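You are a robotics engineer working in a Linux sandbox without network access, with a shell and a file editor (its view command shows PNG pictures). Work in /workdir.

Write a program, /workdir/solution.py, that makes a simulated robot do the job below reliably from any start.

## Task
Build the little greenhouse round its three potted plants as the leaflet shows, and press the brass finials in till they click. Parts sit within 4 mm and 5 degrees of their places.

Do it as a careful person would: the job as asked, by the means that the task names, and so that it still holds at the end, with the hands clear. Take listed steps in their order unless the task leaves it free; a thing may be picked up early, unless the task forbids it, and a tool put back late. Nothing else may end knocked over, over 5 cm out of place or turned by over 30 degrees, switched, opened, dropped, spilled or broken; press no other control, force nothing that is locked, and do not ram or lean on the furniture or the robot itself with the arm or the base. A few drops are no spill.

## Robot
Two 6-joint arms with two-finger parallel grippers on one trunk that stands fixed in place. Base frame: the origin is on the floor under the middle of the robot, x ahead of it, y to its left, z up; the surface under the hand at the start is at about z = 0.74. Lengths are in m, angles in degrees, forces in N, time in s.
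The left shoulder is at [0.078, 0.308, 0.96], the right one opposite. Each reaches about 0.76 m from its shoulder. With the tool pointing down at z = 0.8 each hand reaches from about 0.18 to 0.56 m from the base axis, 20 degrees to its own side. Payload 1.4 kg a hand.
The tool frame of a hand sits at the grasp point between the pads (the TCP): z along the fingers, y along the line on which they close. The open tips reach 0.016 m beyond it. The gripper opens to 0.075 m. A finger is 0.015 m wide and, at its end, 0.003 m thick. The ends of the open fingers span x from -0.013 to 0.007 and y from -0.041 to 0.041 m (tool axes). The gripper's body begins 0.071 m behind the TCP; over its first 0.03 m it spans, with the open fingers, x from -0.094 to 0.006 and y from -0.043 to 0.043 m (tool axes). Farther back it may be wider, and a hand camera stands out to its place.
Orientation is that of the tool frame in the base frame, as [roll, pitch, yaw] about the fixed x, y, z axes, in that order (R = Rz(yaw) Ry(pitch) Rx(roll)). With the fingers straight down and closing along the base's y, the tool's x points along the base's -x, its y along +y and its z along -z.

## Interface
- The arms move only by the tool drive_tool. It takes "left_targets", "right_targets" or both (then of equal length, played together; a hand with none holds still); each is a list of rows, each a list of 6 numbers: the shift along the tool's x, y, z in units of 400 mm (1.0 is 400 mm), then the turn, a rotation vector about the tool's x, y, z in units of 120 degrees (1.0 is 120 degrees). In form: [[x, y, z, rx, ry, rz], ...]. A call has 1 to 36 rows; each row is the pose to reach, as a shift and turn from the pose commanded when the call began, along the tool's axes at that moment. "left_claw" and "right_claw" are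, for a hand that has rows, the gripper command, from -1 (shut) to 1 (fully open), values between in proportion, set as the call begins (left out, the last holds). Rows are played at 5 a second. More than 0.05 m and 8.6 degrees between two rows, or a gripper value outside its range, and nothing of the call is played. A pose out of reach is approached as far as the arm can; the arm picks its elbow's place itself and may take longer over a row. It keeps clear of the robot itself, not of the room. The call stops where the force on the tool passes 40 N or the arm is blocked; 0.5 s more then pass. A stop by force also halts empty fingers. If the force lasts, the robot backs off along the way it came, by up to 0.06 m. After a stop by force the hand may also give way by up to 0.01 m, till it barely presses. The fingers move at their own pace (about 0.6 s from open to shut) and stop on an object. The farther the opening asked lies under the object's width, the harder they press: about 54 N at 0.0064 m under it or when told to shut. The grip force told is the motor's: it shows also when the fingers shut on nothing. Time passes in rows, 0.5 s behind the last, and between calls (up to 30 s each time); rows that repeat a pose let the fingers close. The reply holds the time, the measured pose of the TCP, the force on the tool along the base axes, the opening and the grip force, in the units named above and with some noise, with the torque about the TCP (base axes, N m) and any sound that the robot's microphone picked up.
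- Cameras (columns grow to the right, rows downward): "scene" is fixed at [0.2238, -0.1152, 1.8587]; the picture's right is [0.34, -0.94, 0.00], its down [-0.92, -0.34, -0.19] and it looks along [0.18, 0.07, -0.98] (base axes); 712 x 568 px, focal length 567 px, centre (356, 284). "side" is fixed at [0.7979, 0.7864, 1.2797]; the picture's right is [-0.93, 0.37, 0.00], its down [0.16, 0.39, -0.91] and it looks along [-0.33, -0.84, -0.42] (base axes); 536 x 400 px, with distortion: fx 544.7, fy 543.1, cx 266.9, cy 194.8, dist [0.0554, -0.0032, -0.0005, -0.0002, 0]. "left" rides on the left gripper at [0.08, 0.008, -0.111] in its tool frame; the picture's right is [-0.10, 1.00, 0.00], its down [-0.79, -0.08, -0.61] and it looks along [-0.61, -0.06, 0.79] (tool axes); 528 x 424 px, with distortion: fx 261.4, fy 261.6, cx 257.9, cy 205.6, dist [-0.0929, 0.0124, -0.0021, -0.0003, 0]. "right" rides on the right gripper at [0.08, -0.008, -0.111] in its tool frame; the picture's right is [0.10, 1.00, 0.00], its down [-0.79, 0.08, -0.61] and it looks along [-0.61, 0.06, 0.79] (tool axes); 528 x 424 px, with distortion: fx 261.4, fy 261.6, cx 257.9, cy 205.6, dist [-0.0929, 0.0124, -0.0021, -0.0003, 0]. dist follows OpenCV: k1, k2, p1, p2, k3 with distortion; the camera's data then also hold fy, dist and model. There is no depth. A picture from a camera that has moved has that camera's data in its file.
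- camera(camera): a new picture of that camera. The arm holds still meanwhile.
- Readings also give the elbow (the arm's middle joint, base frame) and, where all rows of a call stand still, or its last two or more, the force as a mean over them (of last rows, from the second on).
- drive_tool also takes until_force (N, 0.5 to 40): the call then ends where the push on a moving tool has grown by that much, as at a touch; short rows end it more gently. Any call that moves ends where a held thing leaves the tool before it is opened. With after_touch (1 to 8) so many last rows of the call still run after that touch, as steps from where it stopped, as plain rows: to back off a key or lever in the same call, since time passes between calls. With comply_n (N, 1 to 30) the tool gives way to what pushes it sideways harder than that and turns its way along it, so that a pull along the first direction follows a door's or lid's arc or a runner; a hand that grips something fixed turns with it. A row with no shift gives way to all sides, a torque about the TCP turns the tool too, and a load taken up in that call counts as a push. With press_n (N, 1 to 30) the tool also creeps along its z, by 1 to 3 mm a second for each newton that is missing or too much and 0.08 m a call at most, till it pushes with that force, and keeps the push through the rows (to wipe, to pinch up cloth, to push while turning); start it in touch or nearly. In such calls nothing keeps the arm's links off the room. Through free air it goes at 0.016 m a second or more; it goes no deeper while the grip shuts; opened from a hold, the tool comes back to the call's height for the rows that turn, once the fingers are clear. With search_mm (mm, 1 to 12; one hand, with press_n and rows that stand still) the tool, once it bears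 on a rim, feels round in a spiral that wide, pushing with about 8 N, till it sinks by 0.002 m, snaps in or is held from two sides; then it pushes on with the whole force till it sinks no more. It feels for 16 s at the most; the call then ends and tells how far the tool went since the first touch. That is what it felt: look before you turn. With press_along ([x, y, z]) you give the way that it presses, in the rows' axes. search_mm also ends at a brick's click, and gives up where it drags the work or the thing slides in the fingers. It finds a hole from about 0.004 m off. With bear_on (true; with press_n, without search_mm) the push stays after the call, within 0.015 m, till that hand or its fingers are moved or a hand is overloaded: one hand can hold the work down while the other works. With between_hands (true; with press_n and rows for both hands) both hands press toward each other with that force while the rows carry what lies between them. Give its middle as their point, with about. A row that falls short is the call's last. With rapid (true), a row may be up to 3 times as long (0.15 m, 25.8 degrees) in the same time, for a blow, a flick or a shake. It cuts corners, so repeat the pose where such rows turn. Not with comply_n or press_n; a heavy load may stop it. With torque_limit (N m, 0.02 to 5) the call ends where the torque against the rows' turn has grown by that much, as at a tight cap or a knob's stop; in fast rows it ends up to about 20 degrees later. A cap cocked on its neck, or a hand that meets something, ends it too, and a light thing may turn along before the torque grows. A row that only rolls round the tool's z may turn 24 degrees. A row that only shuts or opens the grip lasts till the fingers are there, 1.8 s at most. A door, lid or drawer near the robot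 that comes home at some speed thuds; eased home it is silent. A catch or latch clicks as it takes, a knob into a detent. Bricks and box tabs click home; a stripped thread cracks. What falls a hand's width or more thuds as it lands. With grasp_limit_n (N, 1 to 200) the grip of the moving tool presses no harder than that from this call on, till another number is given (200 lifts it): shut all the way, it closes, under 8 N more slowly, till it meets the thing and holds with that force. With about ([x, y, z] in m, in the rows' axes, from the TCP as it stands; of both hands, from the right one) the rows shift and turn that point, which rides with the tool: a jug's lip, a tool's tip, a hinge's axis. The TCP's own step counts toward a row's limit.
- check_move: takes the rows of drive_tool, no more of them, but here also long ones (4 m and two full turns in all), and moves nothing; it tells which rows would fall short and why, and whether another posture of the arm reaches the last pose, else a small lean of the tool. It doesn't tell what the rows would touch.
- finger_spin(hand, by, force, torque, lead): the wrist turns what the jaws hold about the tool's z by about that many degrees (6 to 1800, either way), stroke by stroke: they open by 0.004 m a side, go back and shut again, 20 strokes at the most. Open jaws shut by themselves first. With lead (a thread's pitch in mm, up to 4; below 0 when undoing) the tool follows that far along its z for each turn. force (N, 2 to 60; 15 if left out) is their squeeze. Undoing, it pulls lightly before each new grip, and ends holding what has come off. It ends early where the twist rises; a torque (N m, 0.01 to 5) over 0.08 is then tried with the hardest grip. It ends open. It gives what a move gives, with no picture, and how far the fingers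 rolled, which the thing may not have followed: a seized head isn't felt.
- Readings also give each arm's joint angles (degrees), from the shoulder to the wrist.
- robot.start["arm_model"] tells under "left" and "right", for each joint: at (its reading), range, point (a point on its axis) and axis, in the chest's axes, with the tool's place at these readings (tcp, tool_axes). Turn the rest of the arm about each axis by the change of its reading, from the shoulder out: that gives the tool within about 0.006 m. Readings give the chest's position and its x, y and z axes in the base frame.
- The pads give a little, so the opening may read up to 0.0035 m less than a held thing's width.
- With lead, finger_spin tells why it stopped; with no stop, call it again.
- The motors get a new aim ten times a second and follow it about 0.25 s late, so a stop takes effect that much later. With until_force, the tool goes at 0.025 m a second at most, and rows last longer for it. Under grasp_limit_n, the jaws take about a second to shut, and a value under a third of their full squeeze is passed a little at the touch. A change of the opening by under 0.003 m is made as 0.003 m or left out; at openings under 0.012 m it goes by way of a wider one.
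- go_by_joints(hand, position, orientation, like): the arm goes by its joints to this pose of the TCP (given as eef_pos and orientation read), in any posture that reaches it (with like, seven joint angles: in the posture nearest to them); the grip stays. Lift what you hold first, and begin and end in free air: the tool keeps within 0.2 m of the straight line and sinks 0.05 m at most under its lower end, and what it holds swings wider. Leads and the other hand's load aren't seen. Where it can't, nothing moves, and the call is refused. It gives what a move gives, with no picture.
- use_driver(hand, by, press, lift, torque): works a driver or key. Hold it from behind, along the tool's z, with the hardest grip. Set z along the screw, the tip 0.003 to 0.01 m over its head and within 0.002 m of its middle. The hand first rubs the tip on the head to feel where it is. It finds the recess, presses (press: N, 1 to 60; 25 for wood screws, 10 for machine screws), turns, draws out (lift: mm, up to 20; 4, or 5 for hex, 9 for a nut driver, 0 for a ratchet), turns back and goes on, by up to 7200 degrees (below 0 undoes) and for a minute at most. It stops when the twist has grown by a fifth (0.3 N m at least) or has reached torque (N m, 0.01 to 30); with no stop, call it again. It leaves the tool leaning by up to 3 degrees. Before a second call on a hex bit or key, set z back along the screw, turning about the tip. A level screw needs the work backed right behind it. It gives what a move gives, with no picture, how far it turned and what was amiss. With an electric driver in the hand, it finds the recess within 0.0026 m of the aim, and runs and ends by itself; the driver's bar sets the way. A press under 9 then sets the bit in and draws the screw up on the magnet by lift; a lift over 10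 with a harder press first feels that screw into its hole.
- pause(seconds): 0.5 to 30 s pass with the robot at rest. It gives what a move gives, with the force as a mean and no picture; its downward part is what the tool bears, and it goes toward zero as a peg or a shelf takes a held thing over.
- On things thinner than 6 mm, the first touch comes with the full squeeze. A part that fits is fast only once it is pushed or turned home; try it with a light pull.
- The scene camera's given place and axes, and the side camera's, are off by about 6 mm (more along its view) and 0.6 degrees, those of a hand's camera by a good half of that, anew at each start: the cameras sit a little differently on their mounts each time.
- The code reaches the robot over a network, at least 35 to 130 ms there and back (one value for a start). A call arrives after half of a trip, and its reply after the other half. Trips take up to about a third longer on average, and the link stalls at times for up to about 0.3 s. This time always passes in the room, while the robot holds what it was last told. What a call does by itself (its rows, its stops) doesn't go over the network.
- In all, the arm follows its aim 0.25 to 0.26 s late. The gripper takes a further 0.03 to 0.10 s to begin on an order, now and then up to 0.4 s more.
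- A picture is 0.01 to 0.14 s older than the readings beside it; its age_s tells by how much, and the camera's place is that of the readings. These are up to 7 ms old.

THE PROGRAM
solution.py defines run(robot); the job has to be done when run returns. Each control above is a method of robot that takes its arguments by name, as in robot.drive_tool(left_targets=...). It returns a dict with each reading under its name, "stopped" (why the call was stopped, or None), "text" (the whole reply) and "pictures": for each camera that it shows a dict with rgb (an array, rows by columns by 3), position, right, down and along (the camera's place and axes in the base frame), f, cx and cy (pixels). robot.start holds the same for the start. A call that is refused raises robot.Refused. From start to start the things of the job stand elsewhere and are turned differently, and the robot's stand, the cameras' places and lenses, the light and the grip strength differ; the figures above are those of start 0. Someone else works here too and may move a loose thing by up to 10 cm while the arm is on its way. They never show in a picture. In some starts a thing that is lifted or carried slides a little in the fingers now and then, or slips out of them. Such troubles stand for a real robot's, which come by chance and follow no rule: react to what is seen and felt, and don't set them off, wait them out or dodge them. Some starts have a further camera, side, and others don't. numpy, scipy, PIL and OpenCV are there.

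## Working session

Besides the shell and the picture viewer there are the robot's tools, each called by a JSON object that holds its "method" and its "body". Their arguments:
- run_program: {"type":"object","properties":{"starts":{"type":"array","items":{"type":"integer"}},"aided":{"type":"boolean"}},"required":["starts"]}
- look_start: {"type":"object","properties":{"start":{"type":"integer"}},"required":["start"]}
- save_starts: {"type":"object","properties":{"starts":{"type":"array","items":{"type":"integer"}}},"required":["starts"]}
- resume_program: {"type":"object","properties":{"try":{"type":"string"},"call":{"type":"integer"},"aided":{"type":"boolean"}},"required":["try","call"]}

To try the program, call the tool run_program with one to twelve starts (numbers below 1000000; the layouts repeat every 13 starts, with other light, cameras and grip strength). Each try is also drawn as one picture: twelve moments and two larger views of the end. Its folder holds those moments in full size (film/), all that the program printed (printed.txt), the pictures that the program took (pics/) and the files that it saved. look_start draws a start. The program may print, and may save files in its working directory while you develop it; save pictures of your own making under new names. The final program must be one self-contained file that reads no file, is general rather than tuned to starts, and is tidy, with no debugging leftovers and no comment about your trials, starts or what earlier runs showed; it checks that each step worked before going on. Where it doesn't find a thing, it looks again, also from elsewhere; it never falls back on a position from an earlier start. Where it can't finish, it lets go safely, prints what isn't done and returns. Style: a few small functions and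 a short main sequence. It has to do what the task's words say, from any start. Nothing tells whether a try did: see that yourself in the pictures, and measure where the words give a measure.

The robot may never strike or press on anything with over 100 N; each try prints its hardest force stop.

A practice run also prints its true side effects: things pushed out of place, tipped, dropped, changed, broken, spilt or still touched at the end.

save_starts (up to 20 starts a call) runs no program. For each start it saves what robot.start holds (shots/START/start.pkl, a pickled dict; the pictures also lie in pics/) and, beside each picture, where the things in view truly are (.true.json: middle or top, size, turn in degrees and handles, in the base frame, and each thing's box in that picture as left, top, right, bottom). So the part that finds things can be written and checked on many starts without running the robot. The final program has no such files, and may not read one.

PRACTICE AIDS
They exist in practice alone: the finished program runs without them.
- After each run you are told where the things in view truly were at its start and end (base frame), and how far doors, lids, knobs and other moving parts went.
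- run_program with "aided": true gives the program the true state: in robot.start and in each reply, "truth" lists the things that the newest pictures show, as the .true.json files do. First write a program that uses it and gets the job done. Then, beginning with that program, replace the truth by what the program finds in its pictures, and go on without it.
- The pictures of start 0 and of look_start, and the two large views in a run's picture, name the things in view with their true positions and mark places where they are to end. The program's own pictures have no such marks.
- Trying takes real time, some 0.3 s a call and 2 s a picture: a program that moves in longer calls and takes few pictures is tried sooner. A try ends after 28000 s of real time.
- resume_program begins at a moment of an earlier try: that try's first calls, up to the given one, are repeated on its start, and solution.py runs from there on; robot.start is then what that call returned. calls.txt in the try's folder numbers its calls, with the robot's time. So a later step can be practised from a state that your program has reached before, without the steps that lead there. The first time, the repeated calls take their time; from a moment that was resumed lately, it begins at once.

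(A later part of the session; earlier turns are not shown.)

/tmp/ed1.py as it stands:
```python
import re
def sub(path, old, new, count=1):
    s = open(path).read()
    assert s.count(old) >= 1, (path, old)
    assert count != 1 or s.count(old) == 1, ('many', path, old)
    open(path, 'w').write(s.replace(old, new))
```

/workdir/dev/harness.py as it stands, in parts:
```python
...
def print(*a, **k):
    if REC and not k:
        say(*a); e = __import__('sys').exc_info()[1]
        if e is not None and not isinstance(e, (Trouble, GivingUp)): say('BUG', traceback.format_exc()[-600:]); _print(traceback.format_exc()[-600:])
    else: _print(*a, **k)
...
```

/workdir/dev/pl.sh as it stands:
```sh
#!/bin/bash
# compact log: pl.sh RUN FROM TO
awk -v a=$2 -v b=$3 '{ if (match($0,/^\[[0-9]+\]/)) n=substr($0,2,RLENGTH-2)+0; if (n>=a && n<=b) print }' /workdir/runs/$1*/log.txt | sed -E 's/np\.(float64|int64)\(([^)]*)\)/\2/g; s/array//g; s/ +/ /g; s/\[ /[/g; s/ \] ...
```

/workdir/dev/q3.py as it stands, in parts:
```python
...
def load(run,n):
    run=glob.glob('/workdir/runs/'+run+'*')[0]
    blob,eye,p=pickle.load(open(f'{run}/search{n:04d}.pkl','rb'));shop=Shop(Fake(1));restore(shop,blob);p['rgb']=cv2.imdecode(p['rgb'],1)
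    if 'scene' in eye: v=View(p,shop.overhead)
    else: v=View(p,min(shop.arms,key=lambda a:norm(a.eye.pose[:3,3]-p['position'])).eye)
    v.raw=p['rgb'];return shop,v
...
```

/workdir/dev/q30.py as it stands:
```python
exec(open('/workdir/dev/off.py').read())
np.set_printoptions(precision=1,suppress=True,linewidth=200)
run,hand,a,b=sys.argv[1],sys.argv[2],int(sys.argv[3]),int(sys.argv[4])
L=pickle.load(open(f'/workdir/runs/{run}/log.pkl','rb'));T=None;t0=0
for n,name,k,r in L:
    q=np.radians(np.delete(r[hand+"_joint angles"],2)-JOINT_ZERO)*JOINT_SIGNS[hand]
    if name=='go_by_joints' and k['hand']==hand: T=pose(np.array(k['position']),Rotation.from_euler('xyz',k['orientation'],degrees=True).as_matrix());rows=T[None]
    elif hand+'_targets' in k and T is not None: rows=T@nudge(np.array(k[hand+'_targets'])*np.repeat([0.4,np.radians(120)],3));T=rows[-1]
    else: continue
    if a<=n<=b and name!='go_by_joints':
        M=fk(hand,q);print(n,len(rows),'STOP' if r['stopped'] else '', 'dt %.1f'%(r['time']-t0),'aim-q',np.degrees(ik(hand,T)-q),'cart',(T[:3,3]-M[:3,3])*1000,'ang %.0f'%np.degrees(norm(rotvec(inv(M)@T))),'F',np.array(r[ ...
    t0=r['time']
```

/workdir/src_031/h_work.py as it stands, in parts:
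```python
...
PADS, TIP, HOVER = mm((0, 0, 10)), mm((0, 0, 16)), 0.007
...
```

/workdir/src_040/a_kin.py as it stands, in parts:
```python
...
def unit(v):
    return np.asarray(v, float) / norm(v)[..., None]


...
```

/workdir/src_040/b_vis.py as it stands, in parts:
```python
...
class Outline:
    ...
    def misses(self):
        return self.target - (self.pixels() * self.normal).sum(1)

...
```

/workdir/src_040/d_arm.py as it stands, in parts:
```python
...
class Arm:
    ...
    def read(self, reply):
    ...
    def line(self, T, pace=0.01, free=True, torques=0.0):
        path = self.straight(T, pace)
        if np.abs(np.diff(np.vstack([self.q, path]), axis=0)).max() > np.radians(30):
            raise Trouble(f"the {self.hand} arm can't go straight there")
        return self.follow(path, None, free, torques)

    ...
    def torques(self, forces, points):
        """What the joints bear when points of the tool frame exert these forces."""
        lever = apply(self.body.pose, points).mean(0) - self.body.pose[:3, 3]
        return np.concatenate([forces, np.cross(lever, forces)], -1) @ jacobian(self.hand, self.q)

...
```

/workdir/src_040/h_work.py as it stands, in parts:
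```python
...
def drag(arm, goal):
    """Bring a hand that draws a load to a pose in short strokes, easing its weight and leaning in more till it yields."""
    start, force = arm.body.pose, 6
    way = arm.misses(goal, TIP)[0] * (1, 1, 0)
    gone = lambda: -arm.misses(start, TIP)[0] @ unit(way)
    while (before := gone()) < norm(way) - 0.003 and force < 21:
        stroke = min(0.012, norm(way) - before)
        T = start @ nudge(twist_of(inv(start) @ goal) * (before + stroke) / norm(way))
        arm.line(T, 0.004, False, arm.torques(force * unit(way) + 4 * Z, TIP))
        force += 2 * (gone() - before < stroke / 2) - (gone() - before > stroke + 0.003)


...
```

```bash
cd /workdir && python - <<'E'
import json,glob
f=sorted(glob.glob('shots/0/pics/*.true.json'))[0]
d=json.load(open(f));print({k:(v if k!='things' else v[0]) for k,v in d.items()})
E
sh dev/pl.sh 040_start58 1020 1073 | cut -c1-150; python dev/q30.py 040_start58 left 1029 1042;  python dev/q30.py 040_start63 left 870 880
```

```text
{'time_s': 0.0, 'things': {'name': 'small aloe pot', 'centre': [0.428, -0.05, 0.778], 'size': [0.042, 0.042, 0.058], 'yaw': -70.0, 'tilt': 0, 'foot_top_z': [0.749, 0.807], 'box': [-21, 178, 19, 209]}}
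[1022] look l [1.5 1.4 0.2] 
[1023] settle True 0 [0.7 -0.2 0.7] [-0.1 -0.1 0.3] n 0.4 bend 117
[1024] look l [0.4 0.3 0.4] 
[1025] settle True 0 [0.4 -0.3 0.3] [-0.1 0.2 -0.1] n 0.2 bend 118
[1026] look l [0.3 0.5 0.1] 
[1027] settle True 0 [1.2 -0.5 -0.4] [-0.1 -0.2 -0.1] n 0.8 bend 119
[1028] grip 200 op 18.7 [1.2 -1.1 0.2 -0.3 -0.3 -0.1] q [-22. 23. 43. 12. -21. 56.]
[1029] stroke l [3.5 1. 0.3 0.1 1.5 -0.5] left [8.3 1.7 -0.3] F [-13.7 -2.2 -1.2]
[1030] stroke l [1.2 -0.1 -0.1 0.1 0.2 0] left [10.3 2.5 -0.3] F [-18.4 -3.7 0.6]
[1031] stroke l [6.5 2. 0.3 0 -0.8 -0.4] left [4.9 0.7 -0.5] F [-17.6 -2.3 -0.9]
[1032] stroke l [0.5 0.4 -0.1 -0.2 1.1 -0.2] left [11.2 1.8 -0.4] F [-19.1 -4.1 -1.1]
[1033] stroke l [4.5 1.2 0.2 0 -0.7 -0.3] left [6.9 0.7 -0.6] F [-20.1 -2.9 -0.1]
[1034] REPLY drive_tool stopped in row 4 (left hand): the arm was blocked; the commanded pose is now the measured one None
[1035] stroke l [10.9 7.4 0.1 1.1 -1.3 -1.] left [0.8 -5.6 -0.7] F [-0.1 0.1 -0.2]
[1036] REPLY drive_tool stopped in row 8 (left hand): the arm was blocked; the commanded pose is now the measured one None
[1037] stroke l [13.7 4.7 0.2 0.4 -0.2 -1.] left [-0.5 -7.6 -0.9] F [1.4 -0.5 0.9]
[1038] REPLY drive_tool stopped in row 8 (left hand): the arm was blocked; the commanded pose is now the measured one None
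[1039] stroke l [12.6 4.4 0 0.4 0.2 -1.2] left [1. -8.8 -0.8] F [-0.1 0.2 -0.7]
[1040] REPLY drive_tool stopped in row 8 (left hand): the arm was blocked; the commanded pose is now the measured one None
[1041] stroke l [11. 4.1 0.1 0.3 0.1 -1.] left [3. -9.9 -1.] F [-0.8 -1.2 0.1]
[1042] stroke l [13.9 3.3 0.5 0.4 -0.5 -0.8] left [0.4 -10.7 -1.5] F [-20.6 0.3 -0.3]
[1043] stroke l [17.4 4.3 0.4 0.2 -0.8 -1.3] left [-2.9 -11.9 -1.9] F [-20.3 0.4 -1.7]
[1044] stroke l [21.1 5. 0.2 0.1 -0.2 -1.6] left [-6.3 -12.9 -2.1] F [-16.7 -0.8 -3.8]
[1050] refind mat [-2.8 -2.2 0 0 0 -0.6]
[1050] stock 
[1050] slide ('mat at', ([-8.1, 12.9, 0.6]), 'handle left', ([3.1, -11.9, 0]))
[1053] look l [0.9 0.7 -0.1] 
[1054] settle True 0 [-1. 0.4 -0.3] [0.2 0.2 0] n 0.5 bend 85
[1055] look l [0.7 0.5 0.3] 
[1056] settle True 0 [1.8 0.6 1.6] [0 -0.2 -0.1] n 0.8 bend 86
[1057] look l [-0.8 0.4 -0.7] 
[1058] settle True 0 [-0.2 -0.3 -0.9] [0 -0.1 -0.2] n 0.6 bend 86
[1059] grip 200 op 18.7 [-0.4 0.1 -0.1 0 0.1 -0.1] q [-10 41. 10 35. -24. 78.]
[1060] stroke l [-0.2 -3.9 0.7 0.3 0.3 -0.3] left [3.4 -7.7 -0.8] F [-6.4 8.6 -1.9]
[1061] stroke l [0.2 -1. 0 -0.1 0 -0.1] left [3.3 -7.4 -0.8] F [-10.1 12.4 -2.]
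[1062] stroke l [0.3 -0.5 0.2 0 0 0] left [3. -6.8 -1.] F [-9.9 14.7 -2.2]
[1063] stroke l [0 -0.7 0.1 -0.1 0 -0.1] left [3. -6.2 -1.1] F [-9.3 17.2 -1.7]
[1064] stroke l [0.2 -0.6 0.2 0 -0.1 -0.1] left [2.8 -5.6 -1.3] F [-11.3 18.6 -1.]
[1065] stroke l [0.2 -0.5 0 -0.1 0 0] left [2.6 -5.1 -1.4] F [-12.2 19.4 -1.1]
[1066] stroke l [2.7 -16.6 0.1 -0.8 -0.7 0] left [-0.1 11.5 -1.5] F [-8. 13.3 -3.2]
[1072] refind mat [2.8 5.3 0 0 0 0.6]
[1072] stock 
[1073] stock 
[1073] move_mat (([-2.6, 3.9, 0 , 0 , 0 , -0.7]),)
[1073] The greenhouse is built.
[1073] END t=1912 real=1718 mat [-4.4 -3.9 0.7]
1029 6  dt 1.8 aim-q [ 1.8  0.  -4.  -7.9  2.3  3.5] cart [68.4 -4.6 19.6] ang 14 F [-13.7  -2.2  -1.2]
1030 4  dt 1.4 aim-q [  2.4  -0.1  -4.8 -12.3   5.    4.6] cart [96.4 -1.  29.3] ang 20 F [-18.4  -3.7   0.6]
1031 4  dt 1.4 aim-q [  2.2  -0.7  -4.8 -14.6   6.    4.1] cart [106.4  -1.6  37.7] ang 23 F [-17.6  -2.3  -0.9]
1032 4  dt 1.5 aim-q [  2.5  -0.4  -5.3 -13.    4.7   4.9] cart [103.6  -1.3  34.4] ang 21 F [-19.1  -4.1  -1.1]
1033 4  dt 1.4 aim-q [  2.4  -0.8  -5.5 -17.4   7.2   4.8] cart [123.8   0.6  46.9] ang 27 F [-20.1  -2.9  -0.1]
1034 4 STOP dt 1.9 aim-q [  2.   -1.1  -5.9 -17.6   7.1   3.6] cart [125.5  -1.2  53. ] ang 27 F [ 0.7 -0.9  2.5]
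1036 8 STOP dt 2.7 aim-q [  1.8  -1.2  -5.9 -17.9   4.8   3.5] cart [124.   -6.1  54.1] ang 27 F [0.8 0.  2.4]
1038 8 STOP dt 2.7 aim-q [  1.9  -1.1  -6.1 -18.2   4.2   3.7] cart [125.8  -5.   54.9] ang 27 F [ 0.2 -0.2  3.5]
1040 8 STOP dt 2.7 aim-q [  1.8  -0.8  -6.5 -18.2   3.6   3.8] cart [127.9  -5.   55.5] ang 27 F [ 0.5 -0.6  2.3]
1042 9  dt 2.4 aim-q [  1.9  -0.9  -6.4 -18.1   2.8   4.1] cart [126.   -4.3  55.9] ang 27 F [-20.6   0.3  -0.3]
871 3  dt 2.1 aim-q [ 0.4  0.7  0.2 -0.5  0.5 -0.7] cart [-2.   3.5 -4. ] ang 1 F [0.6 0.1 1.4]
872 2  dt 1.2 aim-q [ 0.4  0.7  0.2 -0.3  0.4 -0.7] cart [-2.9  3.3 -3.9] ang 1 F [0.4 0.5 4.4]
873 6  dt 1.8 aim-q [ 1.4 -0.1 -4.5 -8.1  0.6  3.5] cart [72.6  0.2 18.8] ang 14 F [-13.4  -2.5  -2.7]
874 4  dt 1.4 aim-q [  1.7  -0.5  -4.9 -11.3   3.6   4. ] cart [91.6  8.5 24.4] ang 19 F [-14.6  -5.8  -2.6]
875 4  dt 1.4 aim-q [  1.9  -0.7  -5.6 -15.4   2.8   4.7] cart [114.6   5.2  35.4] ang 24 F [-18.7  -3.    0. ]
876 4 STOP dt 1.9 aim-q [  1.4  -1.3  -5.3 -18.1   3.    3.7] cart [122.8   2.7  44.4] ang 26 F [ 0.7 -0.2  3.4]
878 8  dt 2.1 aim-q [  1.   -1.1  -5.7 -15.8   1.1   3.7] cart [113.8  -2.3  42.4] ang 24 F [-16.3  -0.4  -2.5]
879 5  dt 1.6 aim-q [  1.   -1.3  -5.6 -15.9   0.9   3.8] cart [114.3  -1.5  43.5] ang 24 F [-17.1  -0.2  -2.8]
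880 5  dt 1.6 aim-q [  1.   -1.   -6.  -15.5   0.5   3.9] cart [113.9  -1.1  43.4] ang 24 F [-17.1  -0.6  -2.2]
```

```bash
cd /workdir && python - <<'E'
exec(open('/tmp/ed1.py').read())
sub('src/h_work.py','''        arm.line(T, 0.004, False, arm.torques(force * unit(way) + 4 * Z, TIP))
''','''        heading = unit(arm.misses(T, TIP)[0] * (1, 1, 0) + (0.024 - stroke) * unit(way))
        arm.line(T, 0.004, False, arm.torques(force * heading + 7 * Z, TIP))
''')
E
cat src/a_kin.py; cat dev/build.py
```

```text
"""Builds the little greenhouse: finds the parts, plans grips for both arms, and sets each part under the hand cameras."""
import contextlib
import copy
import itertools
from collections import Counter

import cv2
import numpy as np
from scipy.linalg import block_diag
from scipy.spatial.transform import Rotation

# ---------------------------------------------------------------- poses and arm kinematics

X, Y, Z = np.eye(3)
HANDS = ("left", "right")
SIDE = {"left": 1, "right": -1}
SHOULDER, SHOULDER_OUT, UPPER_ARM, FOREARM = np.array([0.06, 0.3, 0.96]), 0.02, 0.264, (0.245, 0, 0.06)
WRIST, HAND, HAND_OFFSET = 0.074, 0.1663, 0.044
JOINT_AXES = (2, 1, 1, 1, 2, 0)
JOINT_SIGNS = {"left": np.array([-1, 1, 1, 1, 1, -1]), "right": np.array([1, 1, 1, 1, -1, 1])}
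JOINT_ZERO = np.array([0, 0, 90, 0, 90, 0])
LOW, HIGH = np.radians([-148, -88, -64, -88, -88, -118]), np.radians([148, 118, 85, 88, 88, 118])
TOOL_AXES = np.array([[0, 0, 1], [0, 1, 0], [-1, 0, 0.0]])


def rot(v):
    v = np.asarray(v, float)
    return Rotation.from_rotvec(v.reshape(-1, 3)).as_matrix().reshape(v.shape + (3,))


def turn(axis, degrees):
    return rot(np.radians(degrees)[..., None] * np.asarray(axis, float))


def rotvec(T):
    return Rotation.from_matrix(T[..., :3, :3].reshape(-1, 3, 3)).as_rotvec().reshape(T.shape[:-2] + (3,))


def pose(p=(0, 0, 0), R=np.eye(3)):
    p, R = np.asarray(p, float), np.asarray(R, float)
    T = np.zeros(np.broadcast_shapes(p.shape[:-1], R.shape[:-2]) + (4, 4))
    T[..., :3, :3], T[..., :3, 3], T[..., 3, 3] = R, p, 1
    return T


def mm(*values):
    return np.array(values, float) / 1000


def inv(T):
    R = np.swapaxes(T[..., :3, :3], -1, -2)
    return pose(-(R @ T[..., :3, 3:])[..., 0], R)


def apply(T, points):
    """Points (n x 3) carried by a pose or by a stack of poses."""
    return np.asarray(points) @ np.swapaxes(T[..., :3, :3], -1, -2) + T[..., None, :3, 3]


def norm(v):
    return np.linalg.norm(v, axis=-1)


def unit(v):
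    return np.asarray(v, float) / norm(v)[..., None]


def nudge(twist):
    return pose(twist[..., :3], rot(twist[..., 3:]))


def twist_of(T):
    return np.concatenate([T[..., :3, 3], rotvec(T)], -1)


def adjoint(T):
    """Carries a small shift and turn from the axes of a pose to those of its parent."""
    R = T[:3, :3]
    return np.block([[R, np.cross(T[:3, 3], R.T).T], [0 * R, R]])


def shifts(T, points):
    """How points move for a small shift and turn of a pose in its own axes (points x 3 x 6)."""
    by_turn = np.cross(T[:3, :3].T, (points - T[:3, 3])[:, None]).transpose(0, 2, 1)
    return np.concatenate([np.broadcast_to(T[:3, :3], by_turn.shape), by_turn], 2)


def chain(hand, q):
    """Frames of the six links and of the tool, for one set of joint angles or many."""
    shifts = [SHOULDER * (1, SIDE[hand], 1), SHOULDER_OUT * X, UPPER_ARM * Z, FOREARM, WRIST * X, 0 * X]
    T, frames = np.eye(4), []
    for k, (shift, axis) in enumerate(zip(shifts, JOINT_AXES)):
        T = T @ pose(shift, rot(q[..., k, None] * np.eye(3)[axis]))
        frames.append(T)
    return frames + [T @ pose((HAND, 0, -HAND_OFFSET), TOOL_AXES)]


def fk(hand, q):
    return chain(hand, q)[-1]


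def ik(hand, T):
    """Joint angles for one tool pose or many, elbow up. Out of reach, the elbow's angle falls outside its range."""
    R = T[..., :3, :3]
    x, y, z = np.moveaxis(T[..., :3, 3] - HAND * R[..., 2] - HAND_OFFSET * R[..., 0] - SHOULDER * (1, SIDE[hand], 1), -1, 0)
    q1 = np.arctan2(y, x)
    M = turn(Z, -np.degrees(q1)) @ R @ TOOL_AXES.T
    pitch = (np.arctan2(-M[..., 2, 0], M[..., 0, 0]) + np.pi / 2) % (2 * np.pi) - np.pi / 2
    out, up = np.hypot(x, y) - SHOULDER_OUT - WRIST * np.cos(pitch), z + WRIST * np.sin(pitch)
    fore = norm(FOREARM)
    cosine = (out ** 2 + up ** 2 - UPPER_ARM ** 2 - fore ** 2) / (2 * UPPER_ARM * fore)
    bend = np.arccos(np.clip(cosine, -1, 1))
    q2 = np.arctan2(out, up) - np.arctan2(fore * np.sin(bend), UPPER_ARM + fore * np.cos(bend))
    q3 = bend - np.arctan2(FOREARM[0], FOREARM[2])
    return np.stack([q1, q2, q3, pitch - q2 - q3, np.arcsin(np.clip(M[..., 1, 0], -1, 1)), np.arctan2(-M[..., 1, 2], M[..., 1, 1])], -1)


def room(q):
    """Degrees that are left to the nearest end of a joint's range."""
    return np.degrees(np.minimum(q - LOW, HIGH - q).min(-1))


def jacobian(hand, q):
    """Shift and turn of the tool, in base axes, for a turn of each joint."""
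    *links, tool = chain(hand, q)
    axes = np.stack([T[..., :3, axis] for T, axis in zip(links, JOINT_AXES)], -2)
    arms = tool[..., None, :3, 3] - np.stack([T[..., :3, 3] for T in links], -2)
    return np.swapaxes(np.concatenate([np.cross(axes, arms), axes], -1), -1, -2)
"""build solution.py: python dev/build.py [extra files appended]"""
import glob,sys
s=''.join(open(f).read() for f in sorted(glob.glob('/workdir/src/[a-z]_*.py')))
for f in sys.argv[1:]: s+='\n\n'+open(f).read()
open('/workdir/solution.py','w').write(s)
```

```bash
cd /workdir && cat src/b_vis.py
```

```text
# ---------------------------------------------------------------- solid models and fitting them to pictures

COLOURS = dict(white=(205, 205, 196), mat=(94, 128, 107), wood=(178, 140, 92), table=(135, 110, 85), hole=(45, 38, 30),
               frame=(48, 60, 56), brass=(135, 113, 62), grey=(150, 148, 148), finger=(45, 46, 50), blue=(68, 102, 155),
               red=(155, 97, 67), yellow=(188, 172, 78), glass=(1, 1, 1), unknown=(130, 120, 105), paper=(165, 160, 150),
               clutter=(1, 1, 1), aloe=(52, 76, 44), moss=(82, 132, 54), houseleek=(95, 99, 88))
MATERIAL = {name: i for i, name in enumerate(COLOURS)}  # from clutter on, things whose outlines are of no use


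def tones(rgb):
    """Colour as log brightness (played down, since shade changes it) and two log colour ratios."""
    r, g, b = np.moveaxis(np.log(np.asarray(rgb, np.float32) + 12), -1, 0)
    return np.stack([0.15 * (r + g + b), r - g, 0.7 * (b - 0.5 * (r + g))], -1)


TONES = tones(list(COLOURS.values()))


class Shape:
    """A union of convex solids, each a (lower outline, upper outline, material) in mm. Glass is felt but not seen."""

    def __init__(self, solids):
        planes, edges = [], []
        for a, b, material in solids:
            a, b = a / 1000, b / 1000
            a2, b2 = np.roll(a, -1, 0), np.roll(b, -1, 0)
            normals = unit(np.vstack([np.cross(b2 - a, b - a2), np.cross(a, a2).sum(0), np.cross(b, b2).sum(0)]))
            points = np.vstack([a, a[0], b[0]])
            normals *= np.sign(((points - np.vstack([a, b]).mean(0)) * normals).sum(1))[:, None]
            normals = np.vstack([normals] + [n for n in np.r_[np.eye(3), -np.eye(3)] if (normals @ n).max() < 0.97])
            planes.append(np.c_[normals, (normals @ np.vstack([a, b]).T).max(1)])
            edges += [np.stack(pair, 1) for pair in ((a, a2), (b, b2), (a, b)) if material != "glass"]
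        self.starts = np.cumsum([0] + [len(p) for p in planes[:-1]])
        self.owner = np.repeat(np.arange(len(planes)), [len(p) for p in planes])
        self.planes, self.edges = np.vstack(planes), np.vstack(edges)
        self.material = np.array([MATERIAL[m] for _, _, m in solids])
        self.corners = np.vstack([np.vstack(solid[:2]) for solid in solids]) / 1000
        self.low, self.high = self.corners.min(0), self.corners.max(0)
        self.middle = (self.low + self.high) / 2

    def cast(self, origin, rays):
        """Distance to the first solid on each ray, and the plane that is met there."""
        slope = rays @ self.planes[:, :3].T
        t = (self.planes[:, 3] - self.planes[:, :3] @ origin) / np.where(np.abs(slope) < 1e-9, 1e-9, slope)
        entering = np.where(slope <= -1e-9, t, -np.inf)
        enter = np.maximum.reduceat(entering, self.starts, 1)
        leave = np.minimum.reduceat(np.where(slope > -1e-9, t, np.inf), self.starts, 1)
        enter[(enter > leave) | (enter < 0) | (self.material == MATERIAL["glass"])] = np.inf
        first = enter.argmin(1)
        return enter.min(1), np.where(self.owner == first[:, None], entering, -np.inf).argmax(1)

    def distance(self, points):
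        """How far points lie outside the shape, at least; negative inside."""
        heights = self.planes[:, :3].astype(np.float32) @ points.T.astype(np.float32) - self.planes[:, 3:].astype(np.float32)
        return np.min([part.max(0) for part in np.split(heights, self.starts[1:])], 0)


def slab(outline, lo, hi, material, axis=2):
    """A convex outline drawn out along an axis."""
    outline = np.asarray(outline, float)
    return np.insert(outline, axis, lo, 1), np.insert(outline, axis, hi, 1), material


def rectangle(x0, x1, y0, y1):
    return np.array([[x0, y0], [x1, y0], [x1, y1], [x0, y1]], float)


def block(x, y, wx, wy, z0, z1, material):
    return slab(rectangle(x - wx / 2, x + wx / 2, y - wy / 2, y + wy / 2), z0, z1, material)


def circle(x, y, radius, n=16):
    angles = (np.arange(n) + 0.5) * 2 * np.pi / n
    return np.c_[np.cos(angles), np.sin(angles)] * radius * 2 / (1 + np.cos(np.pi / n)) + (x, y)


def turned(profile, material, outline=circle(0, 0, 1)):
    """Stacked cones through a list of (height, radius)."""
    return [(np.insert(outline * r0, 2, z0, 1), np.insert(outline * r1, 2, z1, 1), material)
            for (z0, r0), (z1, r1) in zip(profile, profile[1:]) if z1 > z0]


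class Body:
    """Something with a pose in its parent's frame, and a doubt (covariance of shift and turn) about that pose."""

    def __init__(self, name, shape=None, parent=None, local=None):
        self.name, self.shape = name, shape
        self.put(parent, np.eye(4) if local is None else local)

    def put(self, parent, local, doubt=None):
        self.parent, self.local, self.expected, self.doubt = parent, local.copy(), local.copy(), doubt

    @property
    def pose(self):
        return self.local if self.parent is None else self.parent.pose @ self.local

    def hangs_on(self, other):
        return self is other or (self.parent is not None and self.parent.hangs_on(other))


def doubt(millimetres, degrees):
    return np.diag(np.r_[np.ones(3) * millimetres / 1000, np.radians(np.ones(3) * degrees)] ** 2)


def cast(bodies, origin, rays):
    """Distance, material and surface normal of what each ray meets first."""
    depth = np.full(len(rays), np.inf)
    material = np.full(len(rays), MATERIAL["unknown"])
    normal = np.zeros((len(rays), 3))
    for body in bodies:
        T, shape = body.pose, body.shape
        o, d = (origin - T[:3, 3]) @ T[:3, :3], rays @ T[:3, :3] + 1e-12
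        t0, t1 = (shape.low - o) / d, (shape.high - o) / d
        near = np.flatnonzero(np.maximum(np.minimum(t0, t1).max(1), 0) <= np.minimum(np.maximum(t0, t1).min(1), depth))
        if len(near):
            t, plane = shape.cast(o, d[near])
            hit = t < depth[near]
            near, plane = near[hit], plane[hit]
            depth[near], material[near] = t[hit], shape.material[shape.owner[plane]]
            normal[near] = shape.planes[plane, :3] @ T[:3, :3].T
    return depth, material, normal


def sample(image, uv):
    flat = uv.reshape(len(uv), -1, 2).astype(np.float32)
    return cv2.remap(image, flat, None, cv2.INTER_LINEAR, borderMode=cv2.BORDER_REPLICATE).reshape(*uv.shape[:-1], -1)


class View:
    """A picture, its lens, and the body that stands for its camera."""

    def __init__(self, picture, eye):
        self.eye, self.lost = eye, False
        self.rgb = cv2.GaussianBlur(picture["rgb"].astype(np.float32), (0, 0), 0.6)
        self.tones = tones(self.rgb)
        self.focal = np.array([picture["f"], picture.get("fy", picture["f"])])
        self.centre = np.array([picture["cx"], picture["cy"]]) - 0.5
        self.dist = np.array(picture.get("dist", np.zeros(5)), float)
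        self.size = np.array(self.rgb.shape[1::-1])

    def project(self, points):
        T = self.eye.pose
        c = (points - T[:3, 3]) @ T[:3, :3]
        x, y = np.moveaxis(c[..., :2] / np.maximum(c[..., 2:], 1e-4), -1, 0)
        k1, k2, p1, p2, _ = self.dist
        r2 = np.minimum(x * x + y * y, 3)
        radial = 1 + r2 * (k1 + k2 * r2)
        x, y = np.clip(x, -3, 3), np.clip(y, -3, 3)
        bent = [x * radial + 2 * p1 * x * y + p2 * (r2 + 2 * x * x), y * radial + p1 * (r2 + 2 * y * y) + 2 * p2 * x * y]
        return np.stack(bent, -1) * self.focal + self.centre

    def rays(self, uv):
        flat = ((np.asarray(uv, float) - self.centre) / self.focal).reshape(-1, 1, 2)
        rays = np.c_[cv2.undistortPoints(flat, np.eye(3), self.dist)[:, 0], np.ones(len(flat))]
        return rays / np.linalg.norm(rays, axis=1, keepdims=True) @ self.eye.pose[:3, :3].T

    def inside(self, uv, border=4):
        return np.all((uv > border) & (uv < self.size - 1 - border), -1)


class Outline:
    """Points on the edges of a body that a view should show, with the change of tone expected across them."""

    def __init__(self, view, body, scene, spacing=4.0):
        self.view, self.body = view, body
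        T, origin, edges = body.pose, view.eye.pose[:3, 3], body.shape.edges
        ends = apply(T, edges)
        span = ends[:, 1] - ends[:, 0]
        part = np.clip(((origin - ends[:, 0]) * span).sum(1) / np.maximum((span * span).sum(1), 1e-12), 0, 1)
        distance = np.linalg.norm(ends[:, 0] + part[:, None] * span - origin, axis=1)
        count = np.minimum(np.linalg.norm(span, axis=1) / distance * view.focal[0] / spacing + 0.75, 120).astype(int)
        edge = np.repeat(np.arange(len(edges)), count)
        along = (np.arange(len(edge)) - np.repeat(np.cumsum(count) - count, count) + 0.5) / count[edge]
        points = ends[edge, 0] + along[:, None] * span[edge]
        uv = view.project(points)
        tangent = view.project(points + span[edge] * (0.25 / count[edge])[:, None]) - uv
        length = np.linalg.norm(tangent, axis=1)
        keep = view.inside(uv) & (length > spacing / 20)
        points, uv = points[keep], uv[keep]
        normal = tangent[keep, ::-1] * (-1, 1) / length[keep, None]
        keep, change, sure = self.visible(points, uv, normal, scene) if len(uv) else (np.zeros(0, bool), np.zeros((0, 3)), np.zeros(0))
        self.points, self.normal = apply(inv(T), points[keep]), normal[keep]
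        self.change, self.sure = change[keep], sure[keep]
        self.share = 1 / np.maximum(0.5 * (norm(uv[keep, None] - uv[keep]) < 0.9 * spacing).sum(1), 1)
        self.worth = self.sure * self.share
        self.leeway = np.clip(0.0006 * view.focal[0] / norm(points[keep] - origin), 1.2, 2.0)

    def visible(self, points, uv, normal, scene):
        view, origin = self.view, self.view.eye.pose[:3, 3]
        distance = np.linalg.norm(points - origin, axis=1)
        rays = (points - origin) / distance[:, None]
        aside = view.rays(uv + normal) - view.rays(uv)
        both = np.vstack([rays - 0.25 * aside, rays + 0.25 * aside])
        depth, material, facing = (a.reshape(2, len(uv), *a.shape[1:]) for a in cast(scene, origin, both))
        near = np.minimum(depth, 9) - distance
        off_plane = np.abs(near * (facing * rays).sum(2))
        own = (off_plane < 0.0017 * distance) & (np.abs(near) < 0.06 * distance)
        keep = own.any(0) & (own | (near > 0)).all(0)
        keep &= np.all(material < MATERIAL["clutter"], 0)
        alike = material[0] == material[1]
        keep &= ~alike | ((facing[0] * facing[1]).sum(1) < 0.8) | (off_plane.max(0) > 0.003)
        tone = TONES[material]
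        tone[..., 0] += 0.13 * facing[..., 2]
        change = tone[1] - tone[0]
        size = np.linalg.norm(change, axis=1)
        sure = np.where(alike, 0.3, np.where(np.any(material >= MATERIAL["unknown"], 0), 0.5, 1)) * np.clip(size / 0.25, 0.1, 1)
        return keep, change / np.maximum(size, 1e-6)[:, None], sure

    def thinned(self, every):
        few = copy.copy(self)
        for name in ("points", "normal", "change", "sure", "worth"):
            setattr(few, name, getattr(self, name)[::every])
        return few

    def pixels(self):
        return self.view.project(apply(self.body.pose, self.points))

    def likeness(self, uv):
        """How much the picture looks like each edge at the pixels given for it (points x tries x 2)."""
        step = 1.5 * self.normal[:, None]
        change = sample(self.view.tones, uv + step) - sample(self.view.tones, uv - step)
        size = np.linalg.norm(change, axis=2)
        agree = np.maximum((change * self.change[:, None]).sum(2), 0)
        sure = self.sure[:, None]
        return (sure * agree + (1 - sure) * 0.4 * size) / (size + 0.12)

    def measure(self, reach):
        """Where the picture has each edge, in pixels along its normal, and the weight of that finding."""
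        uv, n = self.pixels(), self.normal[:, None]
        offsets = np.arange(-reach - 1, reach + 1.01, 0.5)
        line = uv[:, None] + offsets[:, None] * n
        colour = sum(sample(self.view.rgb, line + k * n[..., ::-1] * (1, -1)) for k in (-1.2, 0, 1.2)) / 3
        slope = np.linalg.norm(colour[:, 2:] - colour[:, :-2], axis=2)
        before, here, after = slope[:, :-2], slope[:, 1:-1], slope[:, 2:]
        score = self.likeness(line[:, 2:-2]) * ((here >= before) & (here > after)) * here / (here + 3)
        best = (score * np.exp(-(offsets[2:-2] / reach) ** 2)).argmax(1)
        a, b, c, score = (v[np.arange(len(uv)), best] for v in (before, here, after, score))
        found = offsets[2:-2][best] + 0.25 * np.clip((c - a) / np.maximum(2 * b - a - c, 1e-6), -1, 1)
        self.target = (uv * self.normal).sum(1) + found
        self.found, self.weight = score > 0.2, self.share * score ** 2

    def misses(self):
        return self.target - (self.pixels() * self.normal).sum(1)

    def motion(self, free):
        """Pixel motion of the points for a small shift and turn of each free body (points x 2 x unknowns)."""
        points = apply(self.body.pose, self.points)
        uv = self.view.project(points)
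        by_shift = np.stack([self.view.project(points + 1e-5 * e) - uv for e in np.eye(3)], -1) / 1e-5
        columns = np.zeros((len(uv), 2, 6 * len(free)))
        for i, body in enumerate(free):
            sign = int(self.body.hangs_on(body)) - int(self.view.eye.hangs_on(body))
            if sign:
                T = body.pose
                by_turn = np.cross((points - T[:3, 3])[:, None], by_shift)
                columns[..., 6 * i:6 * i + 6] = sign * np.concatenate([by_shift @ T[:3, :3], by_turn @ T[:3, :3]], 2)
        return columns


def support(lines):
    """The share of some outlines that the pictures bear out."""
    for o in lines:
        o.measure(2.0)
    good = sum(o.worth @ ((np.abs(o.misses()) < o.leeway) & o.found) for o in lines)
    return good / (sum(o.worth.sum() for o in lines) + 2)


def outlines(views, bodies, scene, spacing=4.0):
    found = [Outline(view, body, scene, spacing) for view in views for body in bodies]
    return [o for o in found if len(o.points) > 2]


def rough_fit(body, lines, unsure=None):
    """Try poses on a grid within the body's doubt, along the motions that show most, and keep the best."""
    if not lines:
        return
    root = np.linalg.cholesky(body.doubt if unsure is None else unsure)
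    motions = [o.motion([body]) @ root for o in lines]
    across = np.vstack([np.einsum("ni,nij->nj", o.normal, m) * np.sqrt(o.worth)[:, None] for o, m in zip(lines, motions)])
    _, spread, modes = np.linalg.svd(across / np.sqrt(sum(o.worth.sum() for o in lines)), full_matrices=False)
    every = 1 + sum(len(o.points) for o in lines) // 250
    some, best = [(o.thinned(every), m[::every]) for o, m in zip(lines, motions)], np.zeros((1, 6))
    for group, width, most, keep in (((0, 1, 2), 3.0, 11, 40), ((0, 1, 2), 0.18, 2, 6), ((3, 4), 3.0, 8, 3), ((0, 1, 2), 0.5, 3, 1)):
        if max(group) < len(spread):
            steps = [np.linspace(-width, width, 2 * int(min(width * spread[k] / 0.7, most)) + 1) * (width * spread[k] > 0.7) for k in group]
            tries = (best[:, None] + np.stack(np.meshgrid(*steps), -1).reshape(-1, len(group)) @ modes[list(group)]).reshape(-1, 6)
            score = sum(o.likeness(o.pixels()[:, None] + (m @ tries.T).transpose(0, 2, 1)).T @ o.worth for o, m in some)
            best = tries[np.argsort(score * (0.008 * (tries ** 2).sum(1) - 1))[:keep]]
    body.local = body.local @ nudge(root @ best[0])


def fine_fit(free, lines, reaches=(4.0, 3.0, 2.0)):
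    """Robust least squares on the edges and the doubts; gives the covariance that is left."""
    prior = np.zeros((6 * len(free),) * 2)
    for i, body in enumerate(free):
        prior[6 * i:6 * i + 6, 6 * i:6 * i + 6] = np.linalg.inv(body.doubt)
    for reach in reaches:
        for o in lines:
            o.measure(reach)
        slopes = [np.einsum("ni,nij->nj", o.normal, o.motion(free)) for o in lines]
        for scale in (reach / 2, reach / 3, reach / 4):
            H, g = prior.copy(), -prior @ np.concatenate([twist_of(inv(b.expected) @ b.local) for b in free])
            for o, J in zip(lines, slopes):
                miss = o.misses()
                w = o.weight / (1 + (miss / scale) ** 2) * 1.5
                H += J.T @ (J * w[:, None])
                g += J.T @ (miss * w)
            step = np.linalg.solve(H, g)
            for i, body in enumerate(free):
                body.local = body.local @ nudge(step[6 * i:6 * i + 6])
    return np.linalg.inv(H)


def refind(body, riders, views, scene, unsure):
    """Search widely for a body that may have slid. What is found counts only if the pictures bear it out clearly better."""
    known, lines = dict(vars(body)), outlines(views, riders, scene, 6)
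    before = support(lines)
    body.put(body.parent, body.local, unsure)
    rough_fit(body, lines)
    for reach in (4.0, 2.0):
        lines = outlines(views, riders, scene, 6)
        fine_fit([body], lines, (reach,))
    if support(lines) > before + 0.1:
        body.put(body.parent, body.local, unsure / 16)
    else:
        vars(body).update(known)
```

```bash
cd /workdir && sed -i '/^import contextlib$/d' src/a_kin.py && python dev/build.py && python - <<'E'
import ast,re,collections
s=open('/workdir/solution.py').read();t=ast.parse(s)
names=collections.Counter(re.findall(r'[A-Za-z_]\w*',s))
defs=[n.name for n in ast.walk(t) if isinstance(n,(ast.FunctionDef,ast.ClassDef))]+[x.id for n in t.body if isinstance(n,ast.Assign) for tt in n.targets for x in ast.walk(tt) if isinstance(x,ast.Name)]
print('unused',[d for d in defs if names[d]<2]);print(len(s.splitlines()),'lines; longest',max(map(len,s.splitlines())), 'contextlib' in s)
print([(n.name,n.end_lineno-n.lineno+1) for n in ast.walk(t) if isinstance(n,ast.FunctionDef) and n.end_lineno-n.lineno>24])
E
grep -n contextlib dev/harness.py; rm -rf src_041; cp -r src src_041; python dev/build.py dev/harness.py; df -h /workdir | tail -1
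```

```text
unused ['run', '__getitem__', '__len__']
2489 lines; longest 155 False
[('candidates', 27), ('by_colour', 26), ('take_stock', 26), ('clinch', 31), ('fit', 35), ('make_out', 27), ('route', 28), ('watch', 28)]
/dev/vda        252G   15G   67G  19% /
```

{"method": "run_program", "body": {"starts": [60,59,62,64]}}

```text
start 60: the program ran to its end; ended at 1973 s after 1152 calls; force stops 0; side effects: none; picture: runs/041_start60/film.png
truly, at the start (base frame, m): small aloe pot middle [0.275, -0.035, 0.769], turned -112.0 degrees; small moss pot middle [0.366, 0.05, 0.778], turned -149.0 degrees; small houseleek pot middle [0.554, -0.215, 0.778], turned -91.0 degrees; corner post middle [0.61, 0.3, 0.816], turned -90.0 degrees; corner post middle [0.55, 0.3, 0.816], turned -90.0 degrees; corner post middle [0.49, 0.3, 0.816], turned -90.0 degrees; corner post middle [0.43, 0.3, 0.816], turned -90.0 degrees; wide pane middle [0.62, 0.16, 0.798], turned -90.0 degrees; narrow pane middle [0.516, 0.16, 0.798], turned -90.0 degrees; wide pane middle [0.568, 0.16, 0.798], turned -90.0 degrees; narrow pane middle [0.464, 0.16, 0.798], turned -90.0 degrees; eaves frame middle [0.57, -0.371, 0.755], turned -96.0 degrees; ridge bar middle [0.397, -0.425, 0.758], turned 0.0 degrees; gable middle [0.405, 0.16, 0.776], turned -90.0 degrees; roof pane middle [0.445, -0.29, 0.758], turned -90.0 degrees; gable middle [0.345, 0.16, 0.776], turned -90.0 degrees
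truly, at the end (base frame, m): small aloe pot middle [0.508, -0.012, 0.799], turned -112.0 degrees; small moss pot middle [0.51, -0.059, 0.799], turned -163.0 degrees; small houseleek pot middle [0.506, -0.108, 0.799], turned -46.0 degrees; corner post middle [0.462, 0.02, 0.82], turned 180.0 degrees; corner post middle [0.462, -0.14, 0.82], turned -90.0 degrees; corner post middle [0.555, 0.02, 0.82], turned 0.0 degrees; corner post middle [0.554, -0.14, 0.82], turned -90.0 degrees; wide pane middle [0.462, -0.059, 0.819], turned -90.0 degrees; narrow pane middle [0.508, 0.02, 0.819], turned 0.0 degrees; wide pane middle [0.554, -0.06, 0.819], turned -90.0 degrees; narrow pane middle [0.508, -0.14, 0.819], turned -180.0 degrees; eaves frame middle [0.509, -0.06, 0.876], turned -90.0 degrees; ridge bar middle [0.509, -0.059, 0.921], turned 90.0 degrees; gable middle [0.509, -0.126, 0.899], turned -180.0 degrees; roof pane middle [0.469, -0.059, 0.916], turned -90.0 degrees; gable middle [0.509, 0.006, 0.899], turned 0.0 degrees
[484] A setback: the wide no longer shows.
[1069] review roof
[1111] review roof
[1134] REPLY drive_tool stopped in row 3 (left hand): the arm was blocked; the commanded pose is now the measured one None
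[1136] REPLY drive_tool stopped in row 8 (left hand): the arm was blocked; the commanded pose is now the measured one None
[1138] REPLY drive_tool stopped in row 8 (left hand): the arm was blocked; the commanded pose is now the measured one None
[1147] review roof
[1152] The greenhouse is built.
[1152] END t=1973 real=1787 mat [-1.9  5.2  0.1]

start 59: the program ran to its end; ended at 1866 s after 1077 calls; force stops 0; side effects: none; picture: runs/041_start59/film.png
truly, at the start (base frame, m): small aloe pot middle [0.346, -0.104, 0.778], turned 27.0 degrees; small moss pot middle [0.37, 0.023, 0.778], turned -115.0 degrees; small houseleek pot middle [0.452, -0.066, 0.778], turned 154.0 degrees; corner post middle [0.66, 0.3, 0.816], turned -90.0 degrees; corner post middle [0.6, 0.3, 0.816], turned -90.0 degrees; corner post middle [0.54, 0.3, 0.816], turned -90.0 degrees; corner post middle [0.48, 0.3, 0.816], turned -90.0 degrees; wide pane middle [0.67, 0.16, 0.798], turned -90.0 degrees; narrow pane middle [0.566, 0.16, 0.798], turned -90.0 degrees; wide pane middle [0.618, 0.16, 0.798], turned -90.0 degrees; narrow pane middle [0.514, 0.16, 0.798], turned -90.0 degrees; eaves frame middle [0.652, -0.376, 0.755], turned 93.0 degrees; ridge bar middle [0.447, -0.425, 0.758], turned 0.0 degrees; gable middle [0.455, 0.16, 0.776], turned -90.0 degrees; roof pane middle [0.526, -0.219, 0.758], turned 173.0 degrees; gable middle [0.395, 0.16, 0.776], turned -90.0 degrees
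truly, at the end (base frame, m): small aloe pot middle [0.55, -0.009, 0.799], turned 0.0 degrees; small moss pot middle [0.551, -0.056, 0.799], turned -116.0 degrees; small houseleek pot middle [0.55, -0.104, 0.799], turned -159.0 degrees; corner post middle [0.504, 0.023, 0.82], turned 1.0 degrees; corner post middle [0.596, 0.024, 0.82], turned 1.0 degrees; corner post middle [0.506, -0.138, 0.82], turned -89.0 degrees; corner post middle [0.598, -0.136, 0.82], turned 180.0 degrees; wide pane middle [0.597, -0.055, 0.819], turned -89.0 degrees; narrow pane middle [0.549, 0.024, 0.819], turned 1.0 degrees; wide pane middle [0.505, -0.057, 0.819], turned -89.0 degrees; narrow pane middle [0.551, -0.136, 0.819], turned -179.0 degrees; eaves frame middle [0.551, -0.057, 0.876], turned 91.0 degrees; ridge bar middle [0.551, -0.058, 0.921], turned 91.0 degrees; gable middle [0.552, -0.123, 0.899], turned -179.0 degrees; roof pane middle [0.512, -0.058, 0.916], turned -89.0 degrees; gable middle [0.551, 0.009, 0.899], turned 1.0 degrees
[1077] The greenhouse is built.
[1077] END t=1864 real=1731 mat [-7.7  9.3  0.9]

start 62: the program ran to its end; ended at 2931 s after 1777 calls; force stops 0; side effects: none; picture: runs/041_start62/film.png
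truly, at the start (base frame, m): small aloe pot middle [0.432, 0.134, 0.778], turned -95.0 degrees; small moss pot middle [0.349, 0.222, 0.778], turned -120.0 degrees; small houseleek pot middle [0.44, 0.0, 0.778], turned -56.0 degrees; corner post middle [0.66, 0.4, 0.816], turned -90.0 degrees; corner post middle [0.6, 0.4, 0.816], turned -90.0 degrees; corner post middle [0.54, 0.4, 0.816], turned -90.0 degrees; corner post middle [0.48, 0.4, 0.816], turned -90.0 degrees; wide pane middle [0.67, 0.26, 0.798], turned -90.0 degrees; narrow pane middle [0.566, 0.26, 0.798], turned -90.0 degrees; wide pane middle [0.618, 0.26, 0.798], turned -90.0 degrees; narrow pane middle [0.514, 0.26, 0.798], turned -90.0 degrees; eaves frame middle [0.625, -0.22, 0.755], turned -90.0 degrees; ridge bar middle [0.477, -0.345, 0.758], turned 5.0 degrees; gable middle [0.455, 0.26, 0.776], turned -90.0 degrees; roof pane middle [0.522, -0.224, 0.758], turned 89.0 degrees; gable middle [0.395, 0.26, 0.776], turned -90.0 degrees
truly, at the end (base frame, m): small aloe pot middle [0.552, 0.091, 0.799], turned -167.0 degrees; small moss pot middle [0.554, 0.041, 0.799], turned -118.0 degrees; small houseleek pot middle [0.554, -0.005, 0.799], turned -97.0 degrees; corner post middle [0.507, 0.121, 0.82], turned -89.0 degrees; corner post middle [0.602, -0.037, 0.82], turned -89.0 degrees; corner post middle [0.599, 0.123, 0.82], turned 91.0 degrees; corner post middle [0.51, -0.039, 0.82], turned 91.0 degrees; wide pane middle [0.508, 0.041, 0.819], turned -89.0 degrees; narrow pane middle [0.556, -0.038, 0.819], turned 1.0 degrees; wide pane middle [0.601, 0.042, 0.819], turned -89.0 degrees; narrow pane middle [0.553, 0.122, 0.819], turned 1.0 degrees; eaves frame middle [0.555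, 0.042, 0.876], turned -89.0 degrees; ridge bar middle [0.555, 0.041, 0.921], turned 90.0 degrees; gable middle [0.556, -0.024, 0.899], turned -179.0 degrees; roof pane middle [0.521, -0.218, 0.758], turned 90.0 degrees; gable middle [0.555, 0.108, 0.899], turned 1.0 degrees
[999] REPLY drive_tool stopped in row 6 (right hand): the held thing left the tool; the commanded pose is now the measured one None
[1000] A setback: the finial has slipped out.
[1087] REPLY drive_tool stopped in row 4 (left hand): the arm was blocked; the commanded pose is now the measured one None
[1089] REPLY drive_tool stopped in row 7 (left hand): the arm was blocked; the commanded pose is now the measured one None
[1091] REPLY drive_tool stopped in row 8 (left hand): the arm was blocked; the commanded pose is now the measured one None
[1093] REPLY drive_tool stopped in row 8 (left hand): the arm was blocked; the commanded pose is now the measured one None
[1095] REPLY drive_tool stopped in row 8 (left hand): the arm was blocked; the commanded pose is now the measured one None
[1097] REPLY drive_tool stopped in row 8 (left hand): the arm was blocked; the commanded pose is now the measured one None
[1099] REPLY drive_tool stopped in row 8 (left hand): the arm was blocked; the commanded pose is now the measured one None
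[1129] A setback: the finial does not show in the hand.
[1161] A setback: the finial does not go in.
[1223] A setback: the finial has not clicked.
[1330] A setback: no finial is in sight.
[1397] A setback: the finial has not clicked.
[1413] A setback: the finial has not clicked.
[1432] A setback: the finial has not clicked.
[1450] A setback: the finial has not clicked.
[1458] A setback: the ridge no longer shows.
[1474] A setback: the finial has not clicked.
[1492] A setback: the finial has not clicked.
[1560] A setback: the finial has not clicked.
[1667] A setback: no finial is in sight.
[1772] Stopped: no finial is in sight.
[1776] Not built in: finial, roof, roof.
[1776] END t=2931 real=2588 mat [-5.7  7.1  0.9]

start 64: the program ran to its end; ended at 1963 s after 1120 calls; force stops 0; side effects: none; picture: runs/041_start64/film.png
truly, at the start (base frame, m): small aloe pot middle [0.415, -0.11, 0.778], turned -131.0 degrees; small moss pot middle [0.414, 0.098, 0.778], turned -69.0 degrees; small houseleek pot middle [0.326, -0.069, 0.769], turned -41.0 degrees; corner post middle [0.66, 0.35, 0.816], turned -90.0 degrees; corner post middle [0.6, 0.35, 0.816], turned -90.0 degrees; corner post middle [0.54, 0.35, 0.816], turned -90.0 degrees; corner post middle [0.48, 0.35, 0.816], turned -90.0 degrees; wide pane middle [0.67, 0.21, 0.798], turned -90.0 degrees; narrow pane middle [0.566, 0.21, 0.798], turned -90.0 degrees; wide pane middle [0.618, 0.21, 0.798], turned -90.0 degrees; narrow pane middle [0.514, 0.21, 0.798], turned -90.0 degrees; eaves frame middle [0.621, -0.232, 0.755], turned 80.0 degrees; ridge bar middle [0.429, -0.38, 0.758], turned -18.0 degrees; gable middle [0.455, 0.21, 0.776], turned -90.0 degrees; roof pane middle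 [0.483, -0.245, 0.758], turned 94.0 degrees; gable middle [0.395, 0.21, 0.776], turned -90.0 degrees
truly, at the end (base frame, m): small aloe pot middle [0.549, 0.041, 0.799], turned -158.0 degrees; small moss pot middle [0.551, -0.007, 0.799], turned -41.0 degrees; small houseleek pot middle [0.55, -0.055, 0.799], turned -75.0 degrees; corner post middle [0.505, 0.072, 0.82], turned -179.0 degrees; corner post middle [0.597, 0.073, 0.82], turned -89.0 degrees; corner post middle [0.599, -0.087, 0.82], turned -90.0 degrees; corner post middle [0.507, -0.088, 0.82], turned -89.0 degrees; wide pane middle [0.506, -0.007, 0.819], turned -89.0 degrees; narrow pane middle [0.55, 0.073, 0.819], turned 1.0 degrees; wide pane middle [0.598, -0.006, 0.819], turned -89.0 degrees; narrow pane middle [0.552, -0.087, 0.819], turned -179.0 degrees; eaves frame middle [0.552, -0.007, 0.876], turned 91.0 degrees; ridge bar middle [0.553, -0.008, 0.921], turned -89.0 degrees; gable middle [0.554, -0.073, 0.899], turned -179.0 degrees; roof pane middle [0.513, -0.008, 0.916], turned 91.0 degrees; gable middle [0.552, 0.059, 0.899], turned 1.0 degrees
[1120] The greenhouse is built.
[1120] END t=1961 real=1772 mat [-6.7  7.9  0.8]
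```

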